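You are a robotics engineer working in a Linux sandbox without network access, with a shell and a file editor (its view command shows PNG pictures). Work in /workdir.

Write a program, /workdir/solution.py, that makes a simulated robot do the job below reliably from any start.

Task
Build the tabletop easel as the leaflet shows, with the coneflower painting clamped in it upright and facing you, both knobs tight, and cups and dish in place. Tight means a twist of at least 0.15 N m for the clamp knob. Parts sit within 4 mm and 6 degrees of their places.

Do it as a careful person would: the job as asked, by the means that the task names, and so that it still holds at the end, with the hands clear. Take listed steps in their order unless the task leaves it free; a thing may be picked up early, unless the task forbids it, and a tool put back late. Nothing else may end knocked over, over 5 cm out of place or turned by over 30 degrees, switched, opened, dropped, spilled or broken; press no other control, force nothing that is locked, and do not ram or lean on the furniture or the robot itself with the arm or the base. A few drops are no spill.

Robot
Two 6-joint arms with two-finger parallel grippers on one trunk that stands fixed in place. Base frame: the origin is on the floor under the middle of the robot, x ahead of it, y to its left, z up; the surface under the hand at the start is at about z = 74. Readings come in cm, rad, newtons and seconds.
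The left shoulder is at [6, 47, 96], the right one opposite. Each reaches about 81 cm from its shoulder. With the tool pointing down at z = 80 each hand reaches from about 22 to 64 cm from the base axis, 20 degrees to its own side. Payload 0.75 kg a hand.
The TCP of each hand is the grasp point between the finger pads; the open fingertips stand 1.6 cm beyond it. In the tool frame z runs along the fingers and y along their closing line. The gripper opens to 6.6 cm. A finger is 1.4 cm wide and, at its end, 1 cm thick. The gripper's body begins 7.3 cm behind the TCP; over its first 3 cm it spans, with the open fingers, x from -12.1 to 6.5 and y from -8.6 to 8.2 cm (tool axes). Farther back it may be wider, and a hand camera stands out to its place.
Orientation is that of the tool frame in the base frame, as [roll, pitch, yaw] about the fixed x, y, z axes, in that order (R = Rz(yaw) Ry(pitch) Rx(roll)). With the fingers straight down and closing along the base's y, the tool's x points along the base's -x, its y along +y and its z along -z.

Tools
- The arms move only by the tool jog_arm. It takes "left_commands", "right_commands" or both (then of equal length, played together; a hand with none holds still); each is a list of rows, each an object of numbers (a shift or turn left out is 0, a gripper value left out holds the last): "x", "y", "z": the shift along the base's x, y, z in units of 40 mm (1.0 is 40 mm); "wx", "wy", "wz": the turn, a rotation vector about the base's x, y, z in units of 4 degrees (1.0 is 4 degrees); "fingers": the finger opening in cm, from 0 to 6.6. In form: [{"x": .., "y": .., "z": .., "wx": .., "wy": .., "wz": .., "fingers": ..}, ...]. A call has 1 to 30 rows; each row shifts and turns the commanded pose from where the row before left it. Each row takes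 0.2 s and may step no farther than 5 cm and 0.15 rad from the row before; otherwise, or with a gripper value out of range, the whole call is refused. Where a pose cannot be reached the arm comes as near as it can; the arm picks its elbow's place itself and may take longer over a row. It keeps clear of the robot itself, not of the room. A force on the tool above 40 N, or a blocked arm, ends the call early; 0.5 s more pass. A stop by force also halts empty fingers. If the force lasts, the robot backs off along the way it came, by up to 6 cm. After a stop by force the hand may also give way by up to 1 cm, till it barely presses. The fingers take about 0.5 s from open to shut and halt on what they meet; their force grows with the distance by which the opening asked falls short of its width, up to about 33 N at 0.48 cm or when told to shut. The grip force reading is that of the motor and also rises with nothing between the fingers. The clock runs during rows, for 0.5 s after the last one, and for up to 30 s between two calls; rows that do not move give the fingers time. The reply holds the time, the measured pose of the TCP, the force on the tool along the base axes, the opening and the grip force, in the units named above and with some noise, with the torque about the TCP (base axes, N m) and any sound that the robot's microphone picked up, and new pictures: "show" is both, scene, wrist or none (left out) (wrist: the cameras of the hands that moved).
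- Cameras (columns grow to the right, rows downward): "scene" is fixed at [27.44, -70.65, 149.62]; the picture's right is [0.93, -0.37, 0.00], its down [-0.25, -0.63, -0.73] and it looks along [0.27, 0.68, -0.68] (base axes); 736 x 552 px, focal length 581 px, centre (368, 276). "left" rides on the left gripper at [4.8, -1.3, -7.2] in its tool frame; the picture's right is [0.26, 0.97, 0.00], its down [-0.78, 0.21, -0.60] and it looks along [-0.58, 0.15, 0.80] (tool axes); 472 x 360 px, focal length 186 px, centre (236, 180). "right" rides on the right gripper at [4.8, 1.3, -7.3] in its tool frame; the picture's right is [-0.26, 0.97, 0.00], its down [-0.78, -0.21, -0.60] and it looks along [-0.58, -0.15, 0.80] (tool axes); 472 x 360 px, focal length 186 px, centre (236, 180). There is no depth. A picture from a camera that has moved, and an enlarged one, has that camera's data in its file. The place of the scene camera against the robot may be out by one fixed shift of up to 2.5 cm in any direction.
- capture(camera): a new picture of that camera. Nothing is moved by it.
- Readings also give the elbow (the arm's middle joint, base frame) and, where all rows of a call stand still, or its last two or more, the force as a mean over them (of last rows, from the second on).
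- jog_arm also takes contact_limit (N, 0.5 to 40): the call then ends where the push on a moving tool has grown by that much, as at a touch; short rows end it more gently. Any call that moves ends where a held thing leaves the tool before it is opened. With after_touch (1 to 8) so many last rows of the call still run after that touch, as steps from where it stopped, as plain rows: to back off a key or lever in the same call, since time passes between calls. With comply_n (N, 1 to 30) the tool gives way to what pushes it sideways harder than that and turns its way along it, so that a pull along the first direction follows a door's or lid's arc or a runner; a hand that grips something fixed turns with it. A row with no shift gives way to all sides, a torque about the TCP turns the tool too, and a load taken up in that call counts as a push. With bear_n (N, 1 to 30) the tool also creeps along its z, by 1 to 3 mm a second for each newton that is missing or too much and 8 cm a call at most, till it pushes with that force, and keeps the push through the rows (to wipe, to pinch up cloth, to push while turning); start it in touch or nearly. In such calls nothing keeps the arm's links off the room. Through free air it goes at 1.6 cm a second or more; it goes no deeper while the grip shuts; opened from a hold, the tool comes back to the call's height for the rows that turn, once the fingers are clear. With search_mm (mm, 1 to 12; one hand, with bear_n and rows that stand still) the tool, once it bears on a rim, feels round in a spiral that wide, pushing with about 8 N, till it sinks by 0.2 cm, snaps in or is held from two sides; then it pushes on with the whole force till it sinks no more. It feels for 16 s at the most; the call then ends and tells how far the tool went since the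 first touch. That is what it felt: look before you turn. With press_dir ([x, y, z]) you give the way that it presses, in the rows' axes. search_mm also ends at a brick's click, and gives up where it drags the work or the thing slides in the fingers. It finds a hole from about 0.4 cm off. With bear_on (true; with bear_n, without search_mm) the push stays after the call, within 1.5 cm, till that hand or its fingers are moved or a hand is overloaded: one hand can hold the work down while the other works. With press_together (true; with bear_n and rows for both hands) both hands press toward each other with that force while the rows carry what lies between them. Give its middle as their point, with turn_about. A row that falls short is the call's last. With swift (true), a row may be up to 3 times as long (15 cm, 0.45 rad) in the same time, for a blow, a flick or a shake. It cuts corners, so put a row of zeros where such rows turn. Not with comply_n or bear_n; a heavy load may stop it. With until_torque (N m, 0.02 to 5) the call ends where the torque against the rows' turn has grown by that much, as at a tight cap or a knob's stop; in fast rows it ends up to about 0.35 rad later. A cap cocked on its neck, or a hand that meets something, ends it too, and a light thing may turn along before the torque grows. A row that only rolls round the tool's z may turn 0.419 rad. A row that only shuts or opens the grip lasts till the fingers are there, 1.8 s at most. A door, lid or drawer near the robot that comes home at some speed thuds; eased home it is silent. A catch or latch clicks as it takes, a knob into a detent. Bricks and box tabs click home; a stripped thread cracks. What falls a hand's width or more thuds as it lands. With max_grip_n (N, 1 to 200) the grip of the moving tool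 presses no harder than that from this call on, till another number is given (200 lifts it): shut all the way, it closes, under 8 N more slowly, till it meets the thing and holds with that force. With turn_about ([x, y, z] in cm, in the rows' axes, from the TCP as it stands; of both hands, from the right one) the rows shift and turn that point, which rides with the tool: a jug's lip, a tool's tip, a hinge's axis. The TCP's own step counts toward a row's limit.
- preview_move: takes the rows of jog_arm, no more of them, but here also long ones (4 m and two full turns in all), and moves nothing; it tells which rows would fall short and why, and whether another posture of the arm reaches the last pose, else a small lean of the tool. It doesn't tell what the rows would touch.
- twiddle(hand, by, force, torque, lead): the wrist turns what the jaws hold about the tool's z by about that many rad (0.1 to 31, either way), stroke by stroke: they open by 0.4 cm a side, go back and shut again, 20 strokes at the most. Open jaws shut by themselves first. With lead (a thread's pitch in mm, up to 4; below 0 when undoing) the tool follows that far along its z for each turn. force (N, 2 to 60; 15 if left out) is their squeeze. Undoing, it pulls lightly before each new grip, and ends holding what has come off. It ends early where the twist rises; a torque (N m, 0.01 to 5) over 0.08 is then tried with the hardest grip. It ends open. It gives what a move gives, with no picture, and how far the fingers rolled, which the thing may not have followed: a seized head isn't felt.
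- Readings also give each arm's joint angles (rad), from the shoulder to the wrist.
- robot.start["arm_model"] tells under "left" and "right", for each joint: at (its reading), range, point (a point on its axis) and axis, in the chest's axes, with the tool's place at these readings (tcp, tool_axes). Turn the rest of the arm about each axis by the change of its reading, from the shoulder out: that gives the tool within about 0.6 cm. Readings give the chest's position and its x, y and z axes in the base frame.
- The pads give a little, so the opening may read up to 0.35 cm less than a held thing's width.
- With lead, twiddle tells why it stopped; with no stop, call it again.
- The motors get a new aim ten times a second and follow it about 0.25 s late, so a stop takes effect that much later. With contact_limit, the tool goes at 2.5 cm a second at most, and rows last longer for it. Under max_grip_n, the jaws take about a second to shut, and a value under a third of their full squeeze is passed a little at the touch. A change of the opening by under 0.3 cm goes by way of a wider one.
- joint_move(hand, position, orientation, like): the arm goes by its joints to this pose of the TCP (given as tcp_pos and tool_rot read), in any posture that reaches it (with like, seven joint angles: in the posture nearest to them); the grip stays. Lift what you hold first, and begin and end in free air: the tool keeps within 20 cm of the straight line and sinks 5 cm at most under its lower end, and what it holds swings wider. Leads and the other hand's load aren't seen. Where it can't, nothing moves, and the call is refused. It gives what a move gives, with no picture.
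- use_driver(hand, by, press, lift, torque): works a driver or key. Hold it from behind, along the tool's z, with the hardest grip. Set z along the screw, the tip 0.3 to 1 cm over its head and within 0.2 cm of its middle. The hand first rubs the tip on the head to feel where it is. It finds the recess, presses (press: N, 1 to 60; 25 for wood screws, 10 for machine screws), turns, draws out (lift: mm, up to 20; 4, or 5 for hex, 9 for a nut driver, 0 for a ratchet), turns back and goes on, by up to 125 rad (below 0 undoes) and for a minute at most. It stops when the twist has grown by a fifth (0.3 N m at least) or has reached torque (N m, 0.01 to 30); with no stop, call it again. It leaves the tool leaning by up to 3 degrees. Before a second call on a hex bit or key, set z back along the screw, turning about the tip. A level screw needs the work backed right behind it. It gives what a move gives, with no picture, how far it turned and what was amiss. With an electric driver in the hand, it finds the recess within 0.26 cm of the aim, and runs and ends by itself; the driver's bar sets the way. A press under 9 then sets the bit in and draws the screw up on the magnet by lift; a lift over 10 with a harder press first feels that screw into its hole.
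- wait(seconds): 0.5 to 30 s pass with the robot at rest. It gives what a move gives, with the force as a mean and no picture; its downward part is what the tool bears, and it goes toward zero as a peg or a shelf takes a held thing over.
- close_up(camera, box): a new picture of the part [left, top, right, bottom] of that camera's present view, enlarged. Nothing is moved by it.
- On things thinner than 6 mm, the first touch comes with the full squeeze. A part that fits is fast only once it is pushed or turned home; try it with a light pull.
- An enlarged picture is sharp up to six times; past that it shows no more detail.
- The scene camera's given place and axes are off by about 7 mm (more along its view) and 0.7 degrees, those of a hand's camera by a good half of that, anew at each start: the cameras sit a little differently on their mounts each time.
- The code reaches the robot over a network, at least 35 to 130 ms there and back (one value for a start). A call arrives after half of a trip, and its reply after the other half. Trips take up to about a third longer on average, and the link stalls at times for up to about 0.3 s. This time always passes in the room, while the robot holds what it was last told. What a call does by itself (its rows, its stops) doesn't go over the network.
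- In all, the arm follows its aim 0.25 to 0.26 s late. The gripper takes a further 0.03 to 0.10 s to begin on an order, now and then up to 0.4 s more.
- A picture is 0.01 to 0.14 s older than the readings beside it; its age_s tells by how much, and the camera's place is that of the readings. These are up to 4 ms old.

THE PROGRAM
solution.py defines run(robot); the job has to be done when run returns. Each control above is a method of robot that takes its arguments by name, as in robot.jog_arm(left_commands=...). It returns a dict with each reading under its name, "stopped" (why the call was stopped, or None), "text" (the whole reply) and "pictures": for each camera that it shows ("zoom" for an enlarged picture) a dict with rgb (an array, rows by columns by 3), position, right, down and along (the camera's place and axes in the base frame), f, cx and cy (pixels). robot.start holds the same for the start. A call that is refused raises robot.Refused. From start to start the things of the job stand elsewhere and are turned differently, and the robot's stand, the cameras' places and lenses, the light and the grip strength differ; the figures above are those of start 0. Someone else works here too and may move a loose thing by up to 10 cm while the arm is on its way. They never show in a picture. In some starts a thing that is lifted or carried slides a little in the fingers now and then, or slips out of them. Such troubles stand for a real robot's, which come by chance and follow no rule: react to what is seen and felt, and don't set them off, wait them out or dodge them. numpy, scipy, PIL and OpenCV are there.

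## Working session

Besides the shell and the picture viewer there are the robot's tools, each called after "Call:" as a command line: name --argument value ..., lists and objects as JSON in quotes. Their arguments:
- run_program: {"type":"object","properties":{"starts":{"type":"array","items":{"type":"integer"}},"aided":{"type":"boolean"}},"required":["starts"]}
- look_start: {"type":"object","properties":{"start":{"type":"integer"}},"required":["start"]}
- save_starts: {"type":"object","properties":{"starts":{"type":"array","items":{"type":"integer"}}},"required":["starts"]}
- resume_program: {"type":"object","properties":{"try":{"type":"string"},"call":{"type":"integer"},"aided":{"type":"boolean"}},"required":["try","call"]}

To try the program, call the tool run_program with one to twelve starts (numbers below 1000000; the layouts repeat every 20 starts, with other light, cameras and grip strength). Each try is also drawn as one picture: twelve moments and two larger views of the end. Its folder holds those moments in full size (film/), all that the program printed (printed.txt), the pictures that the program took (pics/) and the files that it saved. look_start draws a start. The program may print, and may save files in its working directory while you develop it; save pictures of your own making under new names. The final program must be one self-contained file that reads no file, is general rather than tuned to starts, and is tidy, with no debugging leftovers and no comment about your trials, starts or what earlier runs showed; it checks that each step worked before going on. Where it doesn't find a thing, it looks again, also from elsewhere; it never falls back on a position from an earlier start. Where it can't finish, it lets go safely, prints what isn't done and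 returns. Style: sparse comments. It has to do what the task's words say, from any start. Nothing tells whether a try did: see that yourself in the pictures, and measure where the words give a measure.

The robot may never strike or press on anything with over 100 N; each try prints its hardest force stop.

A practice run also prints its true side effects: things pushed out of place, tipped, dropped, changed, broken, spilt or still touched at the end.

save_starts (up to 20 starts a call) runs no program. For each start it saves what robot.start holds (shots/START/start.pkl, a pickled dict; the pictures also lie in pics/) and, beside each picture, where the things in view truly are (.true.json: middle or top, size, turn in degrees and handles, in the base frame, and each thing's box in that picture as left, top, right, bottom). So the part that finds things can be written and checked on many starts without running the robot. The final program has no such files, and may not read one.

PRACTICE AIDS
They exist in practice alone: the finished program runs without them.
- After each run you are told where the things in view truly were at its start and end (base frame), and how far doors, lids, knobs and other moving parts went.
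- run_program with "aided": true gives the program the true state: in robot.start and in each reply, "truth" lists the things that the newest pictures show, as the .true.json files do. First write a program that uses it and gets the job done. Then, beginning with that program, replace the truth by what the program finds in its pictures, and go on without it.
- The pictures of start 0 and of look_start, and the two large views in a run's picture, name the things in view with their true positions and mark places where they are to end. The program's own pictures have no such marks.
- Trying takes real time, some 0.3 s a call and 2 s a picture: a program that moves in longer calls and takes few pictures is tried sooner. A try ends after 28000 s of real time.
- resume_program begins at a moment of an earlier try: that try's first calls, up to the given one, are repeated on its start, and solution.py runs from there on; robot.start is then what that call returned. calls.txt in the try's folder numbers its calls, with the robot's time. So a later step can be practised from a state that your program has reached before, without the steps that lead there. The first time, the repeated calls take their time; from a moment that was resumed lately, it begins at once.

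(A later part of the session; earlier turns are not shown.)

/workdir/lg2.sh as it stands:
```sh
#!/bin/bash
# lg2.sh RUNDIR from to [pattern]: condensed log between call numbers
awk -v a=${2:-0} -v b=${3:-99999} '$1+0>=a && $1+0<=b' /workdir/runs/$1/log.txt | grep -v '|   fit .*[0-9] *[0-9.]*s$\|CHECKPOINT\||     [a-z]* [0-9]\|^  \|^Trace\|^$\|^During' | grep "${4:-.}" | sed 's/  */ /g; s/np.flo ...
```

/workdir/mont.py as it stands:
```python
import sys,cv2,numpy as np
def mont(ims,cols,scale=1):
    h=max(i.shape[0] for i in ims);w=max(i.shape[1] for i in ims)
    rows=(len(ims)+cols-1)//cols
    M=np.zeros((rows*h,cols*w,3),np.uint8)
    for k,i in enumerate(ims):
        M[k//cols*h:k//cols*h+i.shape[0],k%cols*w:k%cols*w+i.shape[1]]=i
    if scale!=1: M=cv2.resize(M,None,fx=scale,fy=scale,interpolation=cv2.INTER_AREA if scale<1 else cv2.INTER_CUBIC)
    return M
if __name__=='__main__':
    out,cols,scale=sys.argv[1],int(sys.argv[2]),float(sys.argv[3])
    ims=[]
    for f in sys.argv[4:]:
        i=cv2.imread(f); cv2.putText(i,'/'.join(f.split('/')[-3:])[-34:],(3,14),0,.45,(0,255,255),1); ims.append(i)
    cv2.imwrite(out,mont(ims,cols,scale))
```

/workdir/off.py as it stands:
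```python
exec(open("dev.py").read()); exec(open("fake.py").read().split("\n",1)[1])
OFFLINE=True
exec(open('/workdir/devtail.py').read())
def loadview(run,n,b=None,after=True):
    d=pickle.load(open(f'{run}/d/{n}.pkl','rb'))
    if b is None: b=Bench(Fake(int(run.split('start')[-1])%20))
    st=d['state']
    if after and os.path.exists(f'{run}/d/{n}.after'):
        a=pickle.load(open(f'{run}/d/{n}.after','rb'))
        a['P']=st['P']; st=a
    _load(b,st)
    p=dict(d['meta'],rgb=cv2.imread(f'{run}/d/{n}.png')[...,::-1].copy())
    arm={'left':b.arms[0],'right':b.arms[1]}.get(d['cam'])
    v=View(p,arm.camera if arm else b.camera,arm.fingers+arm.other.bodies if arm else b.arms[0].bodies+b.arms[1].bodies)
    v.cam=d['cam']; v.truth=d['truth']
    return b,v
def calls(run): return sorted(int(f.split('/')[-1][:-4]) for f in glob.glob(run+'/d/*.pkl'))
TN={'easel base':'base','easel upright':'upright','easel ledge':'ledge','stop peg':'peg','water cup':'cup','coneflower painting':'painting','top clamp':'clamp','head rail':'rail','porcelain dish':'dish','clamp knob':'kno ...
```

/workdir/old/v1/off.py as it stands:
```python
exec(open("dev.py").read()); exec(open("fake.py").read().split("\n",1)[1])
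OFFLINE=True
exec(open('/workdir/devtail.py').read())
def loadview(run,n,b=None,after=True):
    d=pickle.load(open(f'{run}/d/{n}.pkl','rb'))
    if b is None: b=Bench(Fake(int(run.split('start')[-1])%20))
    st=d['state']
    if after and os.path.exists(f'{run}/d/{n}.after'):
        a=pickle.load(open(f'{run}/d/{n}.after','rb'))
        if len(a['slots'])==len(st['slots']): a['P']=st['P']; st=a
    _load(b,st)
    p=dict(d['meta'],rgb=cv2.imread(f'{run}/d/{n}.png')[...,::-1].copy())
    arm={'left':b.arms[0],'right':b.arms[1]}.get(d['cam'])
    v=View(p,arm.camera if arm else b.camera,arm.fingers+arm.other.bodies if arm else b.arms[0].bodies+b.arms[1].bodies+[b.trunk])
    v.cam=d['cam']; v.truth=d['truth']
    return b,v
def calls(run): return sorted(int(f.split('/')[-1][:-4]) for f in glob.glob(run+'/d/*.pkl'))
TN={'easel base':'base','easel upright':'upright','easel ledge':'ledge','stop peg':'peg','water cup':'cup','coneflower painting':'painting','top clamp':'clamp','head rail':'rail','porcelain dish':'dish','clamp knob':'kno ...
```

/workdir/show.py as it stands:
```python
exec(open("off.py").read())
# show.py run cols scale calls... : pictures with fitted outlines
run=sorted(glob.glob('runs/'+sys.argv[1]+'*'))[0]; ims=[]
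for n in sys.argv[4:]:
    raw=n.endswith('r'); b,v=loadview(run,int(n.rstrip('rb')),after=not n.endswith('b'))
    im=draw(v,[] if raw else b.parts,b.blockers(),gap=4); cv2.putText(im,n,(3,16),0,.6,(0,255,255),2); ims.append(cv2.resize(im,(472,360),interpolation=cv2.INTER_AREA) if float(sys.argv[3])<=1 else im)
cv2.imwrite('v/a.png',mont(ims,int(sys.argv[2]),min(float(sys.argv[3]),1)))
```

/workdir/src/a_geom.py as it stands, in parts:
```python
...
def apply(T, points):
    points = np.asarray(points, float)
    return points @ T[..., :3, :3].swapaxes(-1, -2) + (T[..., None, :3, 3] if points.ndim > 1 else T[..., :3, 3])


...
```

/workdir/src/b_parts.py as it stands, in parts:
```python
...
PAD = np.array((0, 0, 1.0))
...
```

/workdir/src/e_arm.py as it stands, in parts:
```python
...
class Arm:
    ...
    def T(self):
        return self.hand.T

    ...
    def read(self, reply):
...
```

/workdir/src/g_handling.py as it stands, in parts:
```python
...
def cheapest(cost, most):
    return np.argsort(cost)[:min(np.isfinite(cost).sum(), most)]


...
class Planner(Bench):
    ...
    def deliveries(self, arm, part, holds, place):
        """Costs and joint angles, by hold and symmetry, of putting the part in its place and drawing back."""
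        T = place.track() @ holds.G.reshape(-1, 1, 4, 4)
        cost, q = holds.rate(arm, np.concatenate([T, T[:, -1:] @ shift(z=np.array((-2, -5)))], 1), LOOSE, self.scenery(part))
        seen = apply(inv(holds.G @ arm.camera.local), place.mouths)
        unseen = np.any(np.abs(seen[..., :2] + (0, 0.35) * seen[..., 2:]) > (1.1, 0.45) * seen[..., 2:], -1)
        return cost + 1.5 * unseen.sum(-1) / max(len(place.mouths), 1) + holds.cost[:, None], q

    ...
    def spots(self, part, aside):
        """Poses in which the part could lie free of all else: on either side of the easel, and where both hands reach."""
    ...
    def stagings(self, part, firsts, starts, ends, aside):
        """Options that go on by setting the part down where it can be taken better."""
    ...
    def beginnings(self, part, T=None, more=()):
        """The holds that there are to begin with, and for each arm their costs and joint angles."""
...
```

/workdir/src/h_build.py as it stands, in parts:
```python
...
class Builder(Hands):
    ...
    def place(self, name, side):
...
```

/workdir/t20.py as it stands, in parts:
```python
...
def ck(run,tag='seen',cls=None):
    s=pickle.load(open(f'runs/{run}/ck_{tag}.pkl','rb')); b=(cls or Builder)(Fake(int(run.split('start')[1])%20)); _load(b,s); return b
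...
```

```bash
cd /workdir; cat > t22.py <<'E'
exec(open("t20.py").read().split("if __name__")[0])
b=ck('029_start43','in_peg13')
p=[p for p in b.kit if p.name=='peg' and not p.placed][0]; pl=b.place('peg',-1)
firsts,picks=b.beginnings(p); starts={a:c.min(1) for a,(c,_) in picks.items()}
for a,s in starts.items():
    for k in cheapest(s+firsts.cost,60): print(a.name,'%.1f'%s[k],apply(firsts.G[k,0],PAD).round(1),firsts.G[k,0,:3,2].round(2),firsts.width[k])
for spot in list(b.spots(p,False))[::8]: print(spot.T[:3,3],spot.T[:3,2])
print(len(list(b.spots(p,False))))
ends={a:b.deliveries(a,p,firsts,pl)[0].min(1) for a in b.arms}
print(b.stagings(p,firsts,starts,ends,False))
for a,s in ends.items():
    for k in cheapest(s,10): print(a.name,'%.1f'%s[k],apply(firsts.G[k,0],PAD).round(1),firsts.G[k,0,:3,2].round(2),firsts.width[k])
E
python t22.py | awk 'NR<12||NR>54'; grep "     peg [0-9]" runs/029_start43/log.txt | awk '$6>0.65' | cut -c1-100 | head -20
```

```text
left 1.2 [-0.2  0.2 -0.2] [ 0.71 -0.71  0.  ] 3.5
left 1.2 [-0.3  0.2 -0.2] [ 0.87 -0.5   0.  ] 3.5
left 1.2 [-0.3  0.1 -0.2] [ 0.97 -0.26  0.  ] 3.5
left 1.2 [-0.1  0.3 -0.2] [ 0.5  -0.87  0.  ] 3.5
left 1.2 [-0.1  0.3 -0.2] [ 0.26 -0.97  0.  ] 3.5
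left 1.2 [-0.3  0.  -0.2] [1. 0. 0.] 3.5
left 1.2 [-0.3 -0.1 -0.2] [0.97 0.26 0.  ] 3.5
left 1.2 [ 0.   0.3 -0.2] [-0. -1.  0.] 3.5
left 1.2 [ 0.1  0.3 -0.2] [-0.26 -0.97  0.  ] 3.5
left 1.2 [-0.3 -0.1 -0.2] [0.87 0.5  0.  ] 3.5
left 1.2 [-0.2 -0.2 -0.2] [0.71 0.71 0.  ] 3.5
left 1.8 [-0.3  0.   0.8] [1. 0. 0.] 1.4
left 1.8 [0.3 0.  0.9] [-1.  0. -0.] 1.4
[47.5 19.  76.6] [-0. -0. -1.]
5
[]
left 1.6 [0.  0.  0.8] [-0.26  0.   -0.97] 1.4
left 1.6 [0.  0.  0.8] [ 0.26  0.   -0.97] 1.4
left 1.8 [0.  0.  0.8] [-0.26  0.   -0.97] 1.4
left 1.8 [0.  0.  0.8] [ 0.26  0.   -0.97] 1.4
left 1.8 [0.  0.  0.8] [-0.5   0.   -0.87] 1.4
left 1.8 [0.  0.  0.8] [ 0.5   0.   -0.87] 1.4
left 1.9 [0.  0.  0.8] [-0.5   0.   -0.87] 1.4
left 1.9 [0.  0.  0.8] [ 0.5   0.   -0.87] 1.4
left 2.0 [0.  0.  0.8] [-0.71  0.   -0.71] 1.4
left 2.0 [0.  0.  0.8] [ 0.71  0.   -0.71] 1.4
right 1.3 [0.  0.  0.8] [-0.26  0.   -0.97] 1.4
right 1.3 [0.  0.  0.8] [ 0.26  0.   -0.97] 1.4
right 1.4 [0.  0.  0.8] [ 0.  0. -1.] 1.4
right 1.4 [0.  0.  0.8] [ 0.  0. -1.] 1.4
right 1.5 [0.  0.  0.8] [-0.26  0.   -0.97] 1.4
right 1.5 [0.  0.  0.8] [ 0.26  0.   -0.97] 1.4
right 1.5 [0.  0.  0.8] [-0.5   0.   -0.87] 1.4
right 1.5 [0.  0.  0.8] [ 0.5   0.   -0.87] 1.4
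right 1.6 [0.  0.  0.8] [-0.5   0.   -0.87] 1.4
right 1.6 [0.  0.  0.8] [ 0.5   0.   -0.87] 1.4
8 20|     peg 0.34 94 0.81 34 [-0.01  0.01  1.  ] [68.2  6.6 75.7]
8 20|     peg 0.30 100 0.78 33 [-0.   -0.02  1.  ] [67.2  5.3 76.9]
8 20|     peg 0.23 82 0.68 19 [1.   0.03 0.09] [70.1  9.2 74.9]
8 20|     peg 0.42 93 0.80 33 [-0.  0.  1.] [68.2  6.6 75.7]
69 195|     peg 1.00 257 0.71 66 [-0.02 -0.    1.  ] [68.2  6.6 75.7]
69 195|     peg 1.25 265 0.69 63 [-0.  0.  1.] [68.2  6.6 75.7]
69 195|     peg 0.29 320 0.68 74 [-0.01 -0.02  1.  ] [68.2  6.6 75.7]
69 195|     peg 0.29 317 0.69 75 [-0.01 -0.    1.  ] [68.2  6.6 75.7]
69 195|     peg 0.36 311 0.70 77 [ 0. -0.  1.] [68.2  6.6 75.7]
69 195|     peg 0.36 317 0.69 76 [-0. -0.  1.] [68.2  6.6 75.7]
90 228|     peg 0.24 340 0.69 82 [ 1.   -0.01 -0.01] [58.5 38.  75.8]
90 228|     peg 0.29 339 0.68 77 [ 1.  0. -0.] [58.4 38.  75.8]
227 464|     peg 1.00 200 0.71 53 [ 0.01 -0.02  1.  ] [45.7 24.3 76.7]
227 464|     peg 1.25 204 0.70 51 [ 0. -0.  1.] [45.7 24.3 76.8]
227 464|     peg 0.27 236 0.73 66 [-0.01 -0.    1.  ] [45.7 24.3 76.8]
227 464|     peg 0.27 253 0.70 64 [0.01 0.02 1.  ] [45.7 24.3 76.8]
227 464|     peg 0.33 243 0.69 59 [ 0. -0.  1.] [45.7 24.3 76.8]
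227 464|     peg 0.33 246 0.70 62 [-0.  0.  1.] [45.7 24.3 76.8]
```

```bash
cd /workdir; W=170 ./lg2.sh 029_start59 40 340 | head -60; W=170 ./lg2.sh 029_start41 380 650 | head -50
```

```text
45 107| SHOVE painting 14.2 left 6.2 [ 2.32 46.9 -0.22 2.45 44.3 -0.03]
54 134| hover [-0.04 0. 0.04] [-8.4 -3.6 3.9]
59 140| shoved to [ 2.44 44.4 -0.01] [-0.99 0.01 -0.13]
59 140| SHOVE painting 12.1 left 6.2 [ 2.44 44.4 -0.01 5.04 44.52 -0.12]
71 169| hover [ 0.1 -0.08 0.14] [ 7.7 1.6 -6.4]
76 175| shoved to [ 5.14 44.78 -0.01] [-0.99 0. -0.13]
76 175| SHOVE painting 11.6 left 3.6 [ 5.14 44.78 -0.01 6.44 44.85 -0.15]
88 203| hover [0.03 0.02 0.1 ] [ 0.9 1.8 -5. ]
93 208| shoved to [ 6.59 45.01 -0.2 ] [-0.99 0.02 -0.12]
93 208| SHOVE painting 9.8 left 6.2 [ 6.59 45.01 -0.2 6.73 42.41 0.23]
104 232| hover [ 0.01 -0.03 0.01] [ 5.1 1.3 -5.8]
109 238| shoved to [ 6.57 42.51 0.21] [-0.99 0.01 -0.17]
109 238| SHOVE painting 8.5 left 6.2 [ 6.57 42.51 0.21 6.68 39.91 0.2 ]
123 264| hover [-0.1 0.04 0.05] [-7.7 -1.1 2.7]
128 270| shoved to [ 6.76 40.01 0.23] [-1. -0. 0.]
137 280| PLAN painting [('10.1', 'l', 'tuple'), ('inf', 'l', 'NoneType'), ('inf', 'r', 'NoneType')]
147 301| touch down [-0.02 0.02 -0.08] [-12.4 -4.1 10. ]
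150 309| peep slant 66 off [-0.15 -0. -0.31] [10.3 2.3 -3.5]
152 311| gap 0.01 for 0.40
154 315| MISHAP the painting was not gripped
170 341| SHOVE painting 9.2 left 6.2 [ 6.91 34.75 0.2 6.35 37.29 0.2 ]
183 374| hover [0.1 0.08 0.16] [ 1.7 -0.8 -5.3]
188 381| shoved to [ 6.28 37.44 0.22] [-1. -0. 0.]
188 381| SHOVE painting 7.9 left 3.6 [ 6.28 37.44 0.22 6. 38.71 0.2 ]
196 397| hover [ 0.02 -0.02 -0. ] [-11. 1.3 2.4]
201 402| shoved to [ 5.99 38.74 0.22] [-1. -0. 0.]
210 412| PLAN painting [('10.1', 'l', 'tuple'), ('inf', 'l', 'NoneType'), ('inf', 'r', 'NoneType')]
221 435| touch down [-0.1 0.09 -0.06] [-12.6 -5. 10.5]
224 443| peep slant 66 off [ 0.02 0.05 -0.08] [ 1.4 1.3 -5.2]
226 445| gap 0.01 for 0.40
228 448| MISHAP the painting was not gripped
243 476| SHOVE painting 10.3 left 6.2 [ 7.14 33.07 0.22 6.49 35.59 0.2 ]
260 514| hover [ 0.07 -0.02 0.09] [-10.6 3.2 1.2]
265 520| shoved to [ 6.48 35.53 0.21] [-1. -0. 0.]
265 520| SHOVE painting 9.1 left 6.2 [ 6.48 35.53 0.21 5.82 38.04 0.2 ]
277 551| hover [0.05 0.1 0.04] [-10.2 1.4 2.4]
282 557| shoved to [ 5.79 38.14 0.22] [-1. -0. 0.]
282 557| SHOVE painting 7.9 left 3.6 [ 5.79 38.14 0.22 5.45 39.39 0.2 ]
294 581| hover [ 0.06 -0.03 -0.03] [-5. 1. 3.6]
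299 586| shoved to [ 5.47 39.29 0.22] [-1. -0. 0.]
308 595| PLAN painting [('10.3', 'l', 'tuple'), ('inf', 'l', 'NoneType'), ('inf', 'r', 'NoneType')]
322 624| touch down [ 0.1 0.16 -0.03] [-9.5 -3.3 10.5]
325 632| peep slant 66 off [ 0.2 0.33 -0. ] [-1.9 0.3 -4.6]
327 634| gap 0.00 for 0.40
329 637| MISHAP the painting was not gripped
385 642| hover [-0.06 0.03 -0.07] [ 19.9 -15.9 -5.6]
390 648| shoved to [ 9.82 31.74 0.22] [-1. 0. 0.]
390 648| SHOVE painting 21.0 left 6.2 [ 9.82 31.74 0.22 9.09 34.23 0.2 ]
403 686| hover [-0.13 0.05 0.01] [-3.3 2.9 -4.5]
408 693| shoved to [ 9.22 34.22 0.22] [-1. 0. 0.]
408 693| SHOVE painting 16.5 left 6.2 [ 9.22 34.22 0.22 8.59 36.74 0.2 ]
420 720| hover [-0.08 0.1 -0.06] [14.3 -8.8 -3.6]
425 727| shoved to [ 8.61 36.74 0.22] [-1. 0. 0.]
425 727| SHOVE painting 12.1 left 6.2 [ 8.61 36.74 0.22 8.02 39.27 0.2 ]
438 748| hover [-0.06 0.1 0.06] [-12.8 6.8 1.6]
443 754| shoved to [ 7.95 39.29 0.21] [-1. 0. 0.]
449 761| PLAN painting [('12.6', 'l', 'tuple'), ('inf', 'l', 'NoneType'), ('inf', 'r', 'NoneType')]
449 761| hold left [0. 1.5 0.8] z [0. 0. 1.] y [1. 0. 0.] q [ 0.2 0.82 1.44 -1.04 1.2 0.56]
458 782| touch down [ 0.03 0.06 -0.1 ] [-14.9 -0.3 10.9]
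461 790| peep slant 66 off [ 0.11 0.08 -0.08] [-17.1 4.3 1. ]
463 792| gap 0.00 for 0.40
465 795| MISHAP the painting was not gripped
474 802| EASEL 0.86 [-5.57 -0.05] 0.2
474 802| STEP painting 0
478 812| SHOVE painting 11.2 left 6.2 [ 8.84 35.29 0.2 8.54 37.87 0.2 ]
490 838| hover [-0.11 0.16 0.06] [-2.6 2.5 -4.3]
495 844| shoved to [ 8.65 37.91 0.21] [-1. -0. 0.]
495 844| SHOVE painting 9.9 left 3.6 [ 8.65 37.91 0.21 8.54 39.2 0.2 ]
503 860| hover [-0.01 0.03 0.03] [-1.5 0.8 2.7]
508 864| shoved to [ 8.54 39.18 0.21] [-1. 0. 0.]
514 871| PLAN painting [('12.3', 'l', 'tuple'), ('inf', 'l', 'NoneType'), ('inf', 'r', 'NoneType')]
514 871| hold left [0. 0. 0.8] z [0. 0. 1.] y [1. 0. 0.] q [ 0.19 0.89 1.3 -0.96 1.32 0.54]
525 890| touch down [ 0.04 -0.03 -0.08] [-15.3 -2.1 8.8]
528 898| peep slant 66 off [ 0.03 -0.02 -0.03] [-14.6 4.1 0.6]
530 900| gap 0.01 for 0.40
532 903| MISHAP the painting was not gripped
546 931| EASEL 0.79 [-5.57 -0.06] 0.2
549 931| CHECK upright 0.91 [ 0.05 0.01 0.06 -0.06 -0.24 1.3 ]
552 931| CHECK upright 0.88 [ 0.02 -0.01 0.06 -0.13 -0.17 1.18]
555 931| CHECK peg 0.72 [ 0.02 0.03 -0.01 -0.99 -3.68 0.67]
558 931| CHECK peg 0.82 [ 0.01 0.07 0.13 -1.74 -3.55 4.88]
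561 931| CHECK ledge 0.62 [ 0.06 0.07 0.05 -0.07 -4.17 0.04]
572 951| EASEL 0.87 [-5.58 -0.07] 0.1
572 951| STEP painting 0
576 958| SHOVE painting 11.9 left 6.2 [ 8.88 33.98 0.2 8.64 36.57 0.2 ]
591 990| hover [-0.06 0.05 -0.07] [-1.8 2. -5. ]
596 996| shoved to [ 8.67 36.48 0.21] [-1. -0. 0.]
596 996| SHOVE painting 10.5 left 6.2 [ 8.67 36.48 0.21 8.49 39.07 0.2 ]
608 1019| hover [-0.12 0.06 -0.03] [-14.9 7.5 2.4]
613 1025| shoved to [ 8.45 39.14 0.21] [-1. 0. 0.]
619 1032| PLAN painting [('12.2', 'l', 'tuple'), ('inf', 'l', 'NoneType'), ('inf', 'r', 'NoneType')]
619 1032| hold left [0. 0. 0.8] z [0. 0. 1.] y [1. 0. 0.] q [ 0.19 0.91 1.26 -0.94 1.35 0.53]
633 1054| touch down [ 0.12 -0.03 -0.01] [-12.5 -1.7 5.4]
636 1063| peep slant 66 off [-0.05 0.04 0.27] [-11.6 2.8 1.7]
638 1065| gap 0.01 for 0.40
```

```bash
cd /workdir; python show.py 029_start59 3 1 144 145 150r 219 224r 325r; cp v/a.png v/b.png;  python show.py 029_start41 3 1 455 456 461r 523 528r 636r; python -c "
import cv2,numpy as np
cv2.imwrite('v/a.png',np.vstack([cv2.imread('v/b.png'),cv2.imread('v/a.png')]))"; grep "^\(14[5-9]\|15[0-3]\) " runs/029_start59/moves.txt | cut -c1-200
```

```text
146 jog_arm ('l', [0.51, 0.96, 1.34, -0.81, 1.5, 0.87], [0.51, 0.92, 1.35, -0.82, 1.5, 0.87], [10.7, 6.0, -6.3], 3.56) 
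147 jog_arm ('l', [0.51, 0.97, 1.34, -0.82, 1.5, 0.88], [0.51, 0.97, 1.33, -0.82, 1.49, 0.88], [-12.4, -4.1, 10.0], 3.47) 
148 jog_arm ('l', [0.49, 0.95, 1.39, -0.83, 1.46, 0.88], [0.47, 0.91, 1.4, -0.84, 1.45, 0.88], [9.1, 10.3, -3.6], 3.58) 
149 jog_arm ('l', [0.11, 0.51, 1.65, -0.43, 1.07, 0.35], [0.11, 0.47, 1.64, -0.43, 1.07, 0.34], [10.3, 2.3, -3.5], 3.56) 
151 jog_arm ('l', [0.11, 0.51, 1.65, -0.43, 1.07, 0.35], [0.11, 0.47, 1.63, -0.43, 1.07, 0.34], [2.1, -0.1, -3.9], 3.56) 
152 jog_arm ('l', [0.11, 0.51, 1.65, -0.44, 1.07, 0.35], [0.11, 0.47, 1.63, -0.43, 1.07, 0.34], [-0.3, -0.6, -5.4], 0.01) 
153 jog_arm ('l', [0.11, 0.51, 1.65, -0.43, 1.07, 0.35], [0.11, 0.47, 1.63, -0.43, 1.07, 0.34], [4.8, 1.1, -5.0], 2.01) Traceback (most recent call last):
  File "/workdir/show.py", line 5, in <module>
    raw=n.endswith('r'); b,v=loadview(run,int(n.rstrip('rb')),after=not n.endswith('b'))
                             ~~~~~~~~^^^^^^^^^^^^^^^^^^^^^^^^^^^^^^^^^^^^^^^^^^^^^^^^^^^
  File "<string>", line 5, in loadview
FileNotFoundError: [Errno 2] No such file or directory: 'runs/029_start59/d/219.pkl'
Traceback (most recent call last):
  File "/workdir/show.py", line 5, in <module>
    raw=n.endswith('r'); b,v=loadview(run,int(n.rstrip('rb')),after=not n.endswith('b'))
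                             ~~~~~~~~^^^^^^^^^^^^^^^^^^^^^^^^^^^^^^^^^^^^^^^^^^^^^^^^^^^
  File "<string>", line 5, in loadview
FileNotFoundError: [Errno 2] No such file or directory: 'runs/029_start41/d/523.pkl'
```

View /workdir/v/a.png

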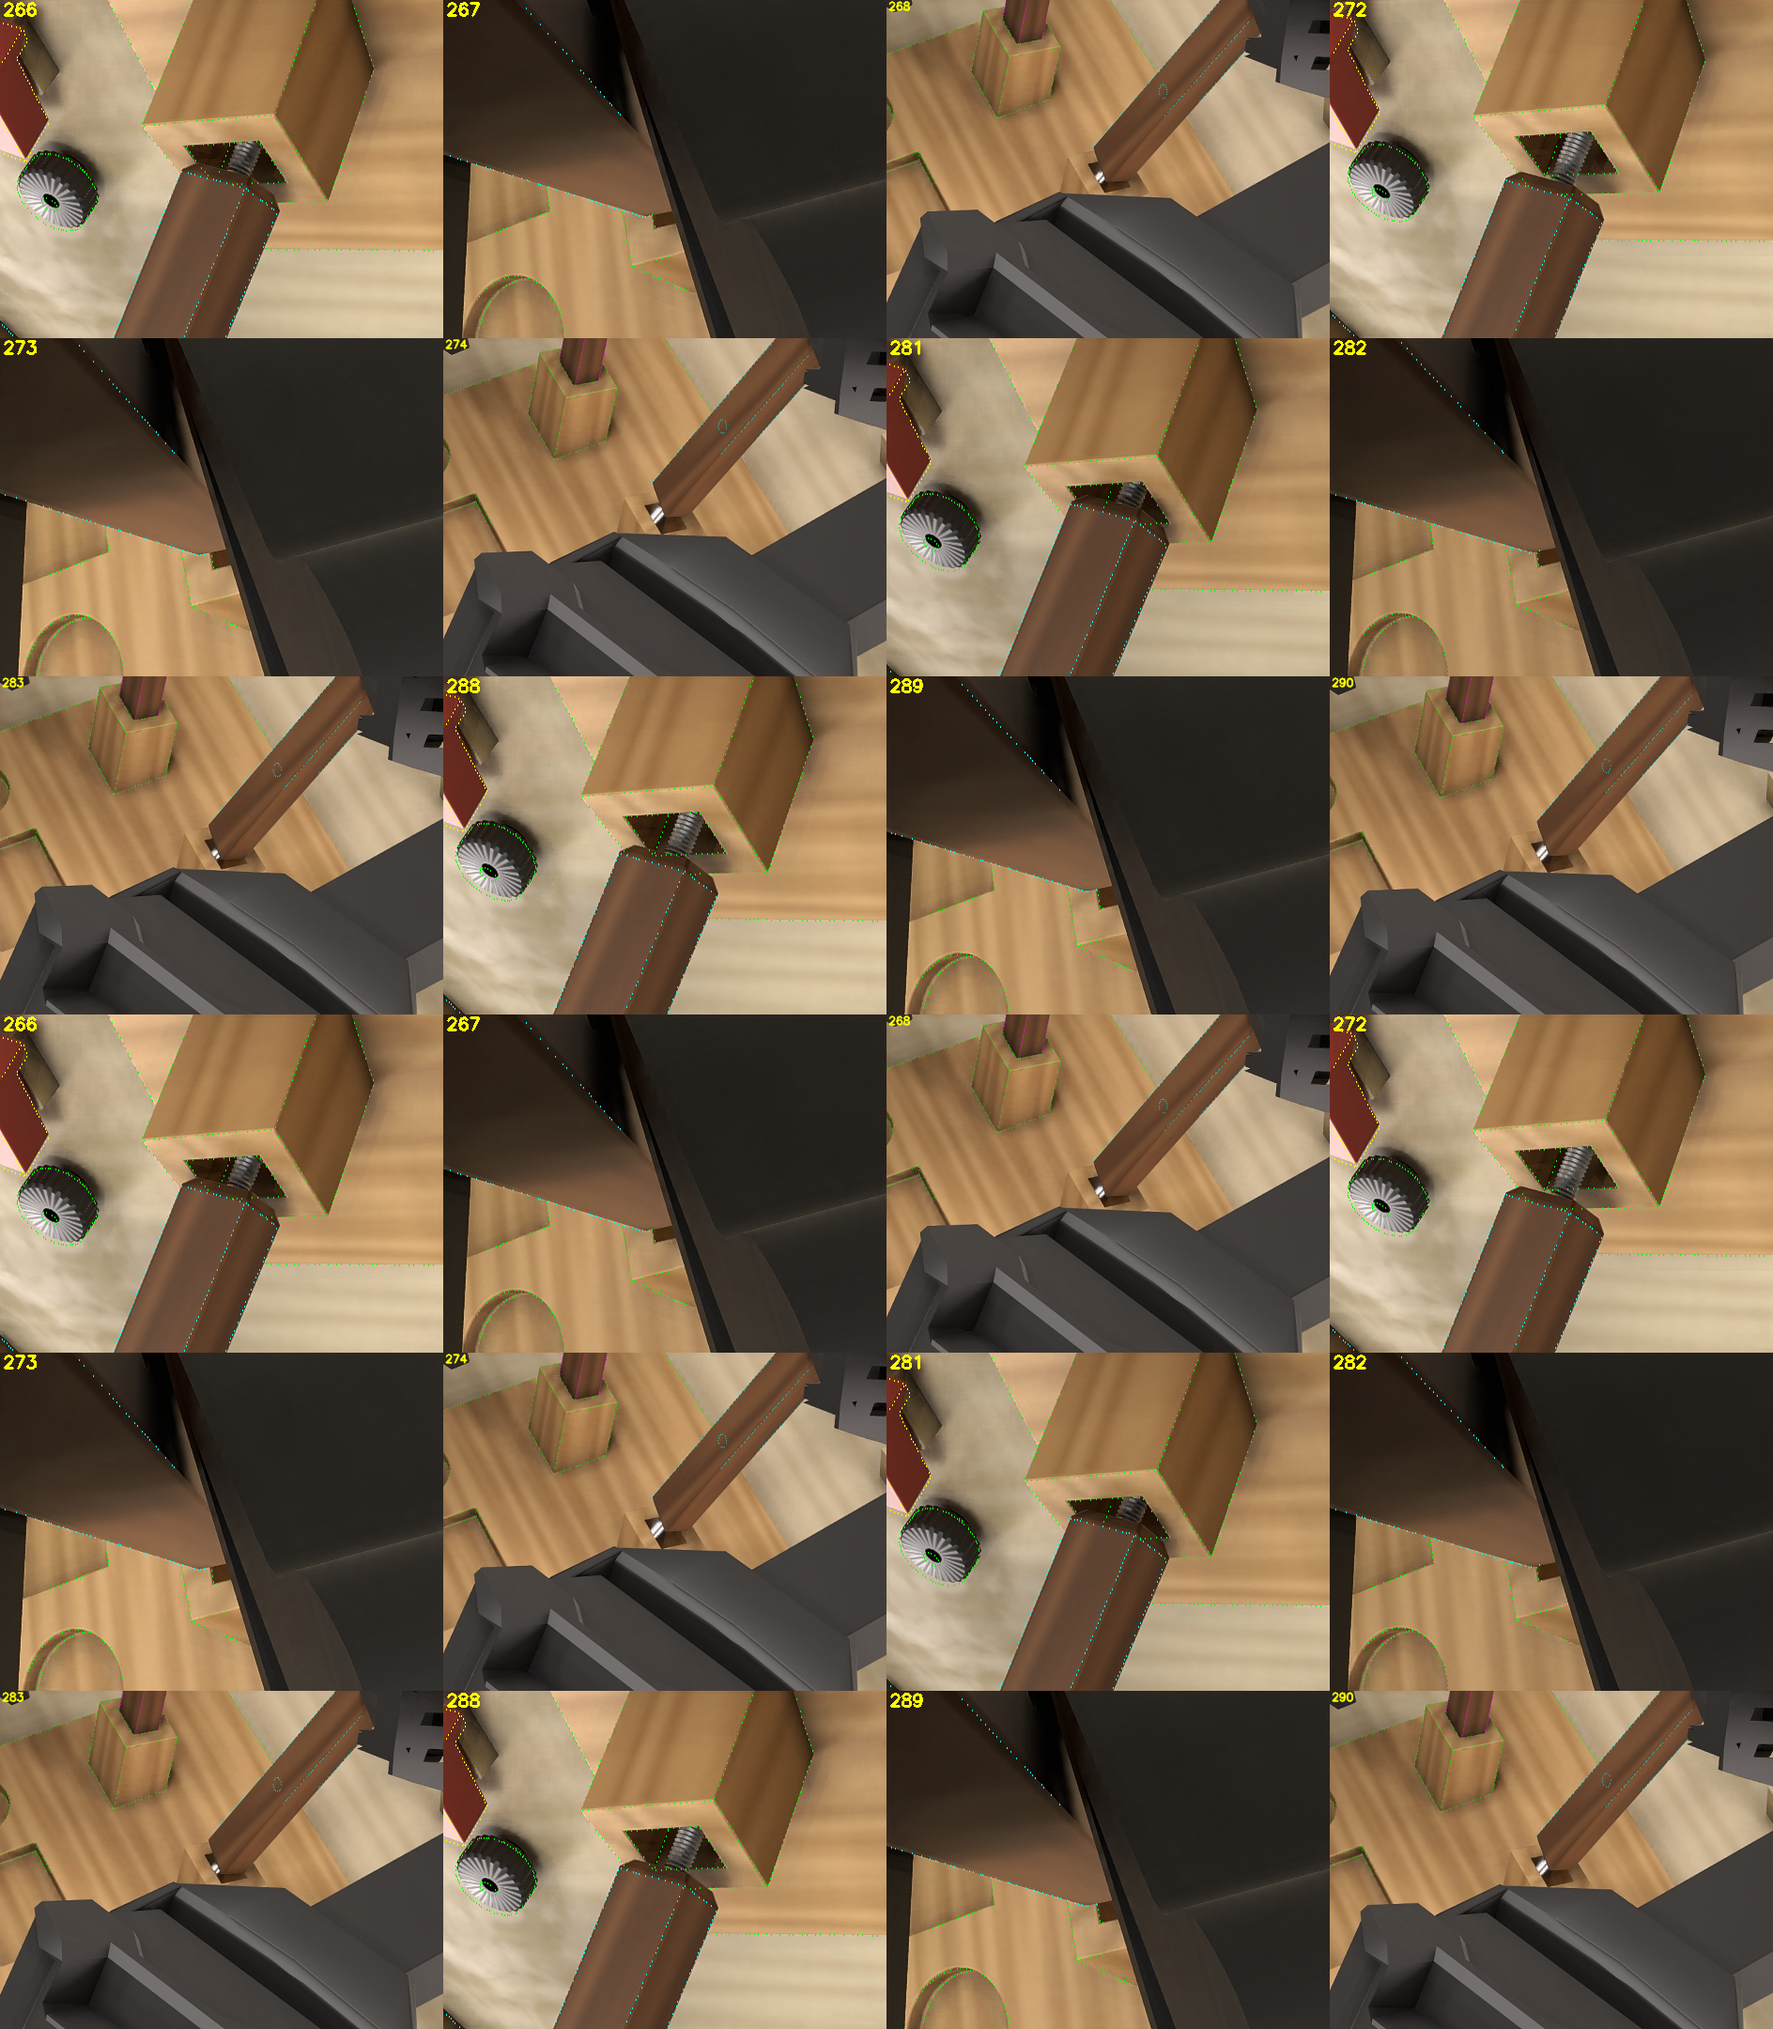

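```bash
cd /workdir; python - <<'E'
import cv2,numpy as np
from mont import mont
ims=[cv2.resize(cv2.imread(f'runs/029_start{s}/d/{n}.png'),(400,305)) for s,n in ((59,150),(59,224),(59,325),(41,461),(41,528),(41,636))]
cv2.imwrite('v/a.png',mont(ims,3,1))
E
grep -h "peep\|gap .* for 0.4\|touch down" runs/028_start14/log.txt | cut -c1-110 | head -12; cat t34.py | head -30
```

```text
515 873|    touch down [-0.01 -0.02 -0.03] [-9.1 -0.8  8.8]
517 876|    peep slant 32 off [0.1  0.67 0.03] [ 7.6  4.5 -6.2]
519 878|    peep slant 29 off [ 0.05 -0.12 -0.01] [ 2.   0.3 -6.2]
521 880|    peep slant 25 off [-0.04 -0.11 -0.06] [ 9.   3.4 -8.3]
523 882|    peep slant 28 off [ 0.07 -0.   -0.1 ] [ 9.8  4.1 -7.4]
525 885|    peep slant 40 off [ 0.06 -0.02 -0.07] [11.6  3.1 -6.3]
527 888|    peep slant 52 off [ 0.12  0.08 -0.06] [ 1.4  0.9 -5.8]
529 891|    peep slant 60 off [ 0.01 -0.01 -0.21] [ 1.6  1.2 -5.7]
531 893|    peep slant 66 off [ 0.2   0.04 -0.07] [-11.1   1.8   0.3]
533 896|    gap 0.30 for 0.40
550 930|    gap 0.26 for 0.40
exec(open("off.py").read())
def log(*a): pass
import re
for run in sys.argv[1:]:
    lines=open('runs/'+run+'/log.txt').read().split('\n'); k=0; na=0
    for l in lines:
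        if 'touch down' in l: k=0; na+=1
        if na>3: break
        if 'peep' in l:
            k+=1
            n=int(l.split()[0]); b,v=loadview('runs/'+run,n,after=False); p=b.kit[3]; arm=b.arms[0]; T0=p.T.copy(); best=None; s0=b.belief.save()
            ahead=unit(arm.T[:3,2]*(1,1,0)); ax=T0[:3,1:3].T; i=np.argmax(np.abs(ax@ahead)); ahead=ax[i]*np.sign(ax[i]@ahead); L=(16,11)[i]
            far=p.centre+ahead*L/2-.2*Z
            for d in (0,.7,1.4,2.1,3):
              for th in {0,JUTTING[k][0]-4,JUTTING[k][0]}:
                b.belief.restore(s0); p.local=pose(d*ahead)@turn(np.cross(Z,ahead),max(th,0),far)@T0; p.level=False; b.unsettle(p,.3); r=_fit(b.belief,[v],[p],b.blockers(),0)
                sc=np.sum(matches([v],p,b.blockers())-.45)
                if best is None or sc>best[4]: best=r[0],r[1],p.T.copy(),arm.T.copy(),sc
            T,A=best[2:4]; tip=apply(A,(0,-np.sign(A[2,1])*arm.gap/2,1.6)); loc=apply(inv(T),tip); up=np.sign(T[2,0])
            print(run,n,k,'L',L,'share %.2f n%d'%best[:2],'tilt %.0f/%d'%(np.arccos(abs(T[2,0]))/DEG,JUTTING[k][0]),'pushed %.2f'%((apply(T@inv(T0),far)-far)@ahead),'past %.2f'%np.min((8,5.5)-np.abs(loc[1:]-(0,5.5))),'below %.2f'%(-loc[0]*up-.2),'tipz %.2f'%(tip[2]-TABLE_Z))
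```

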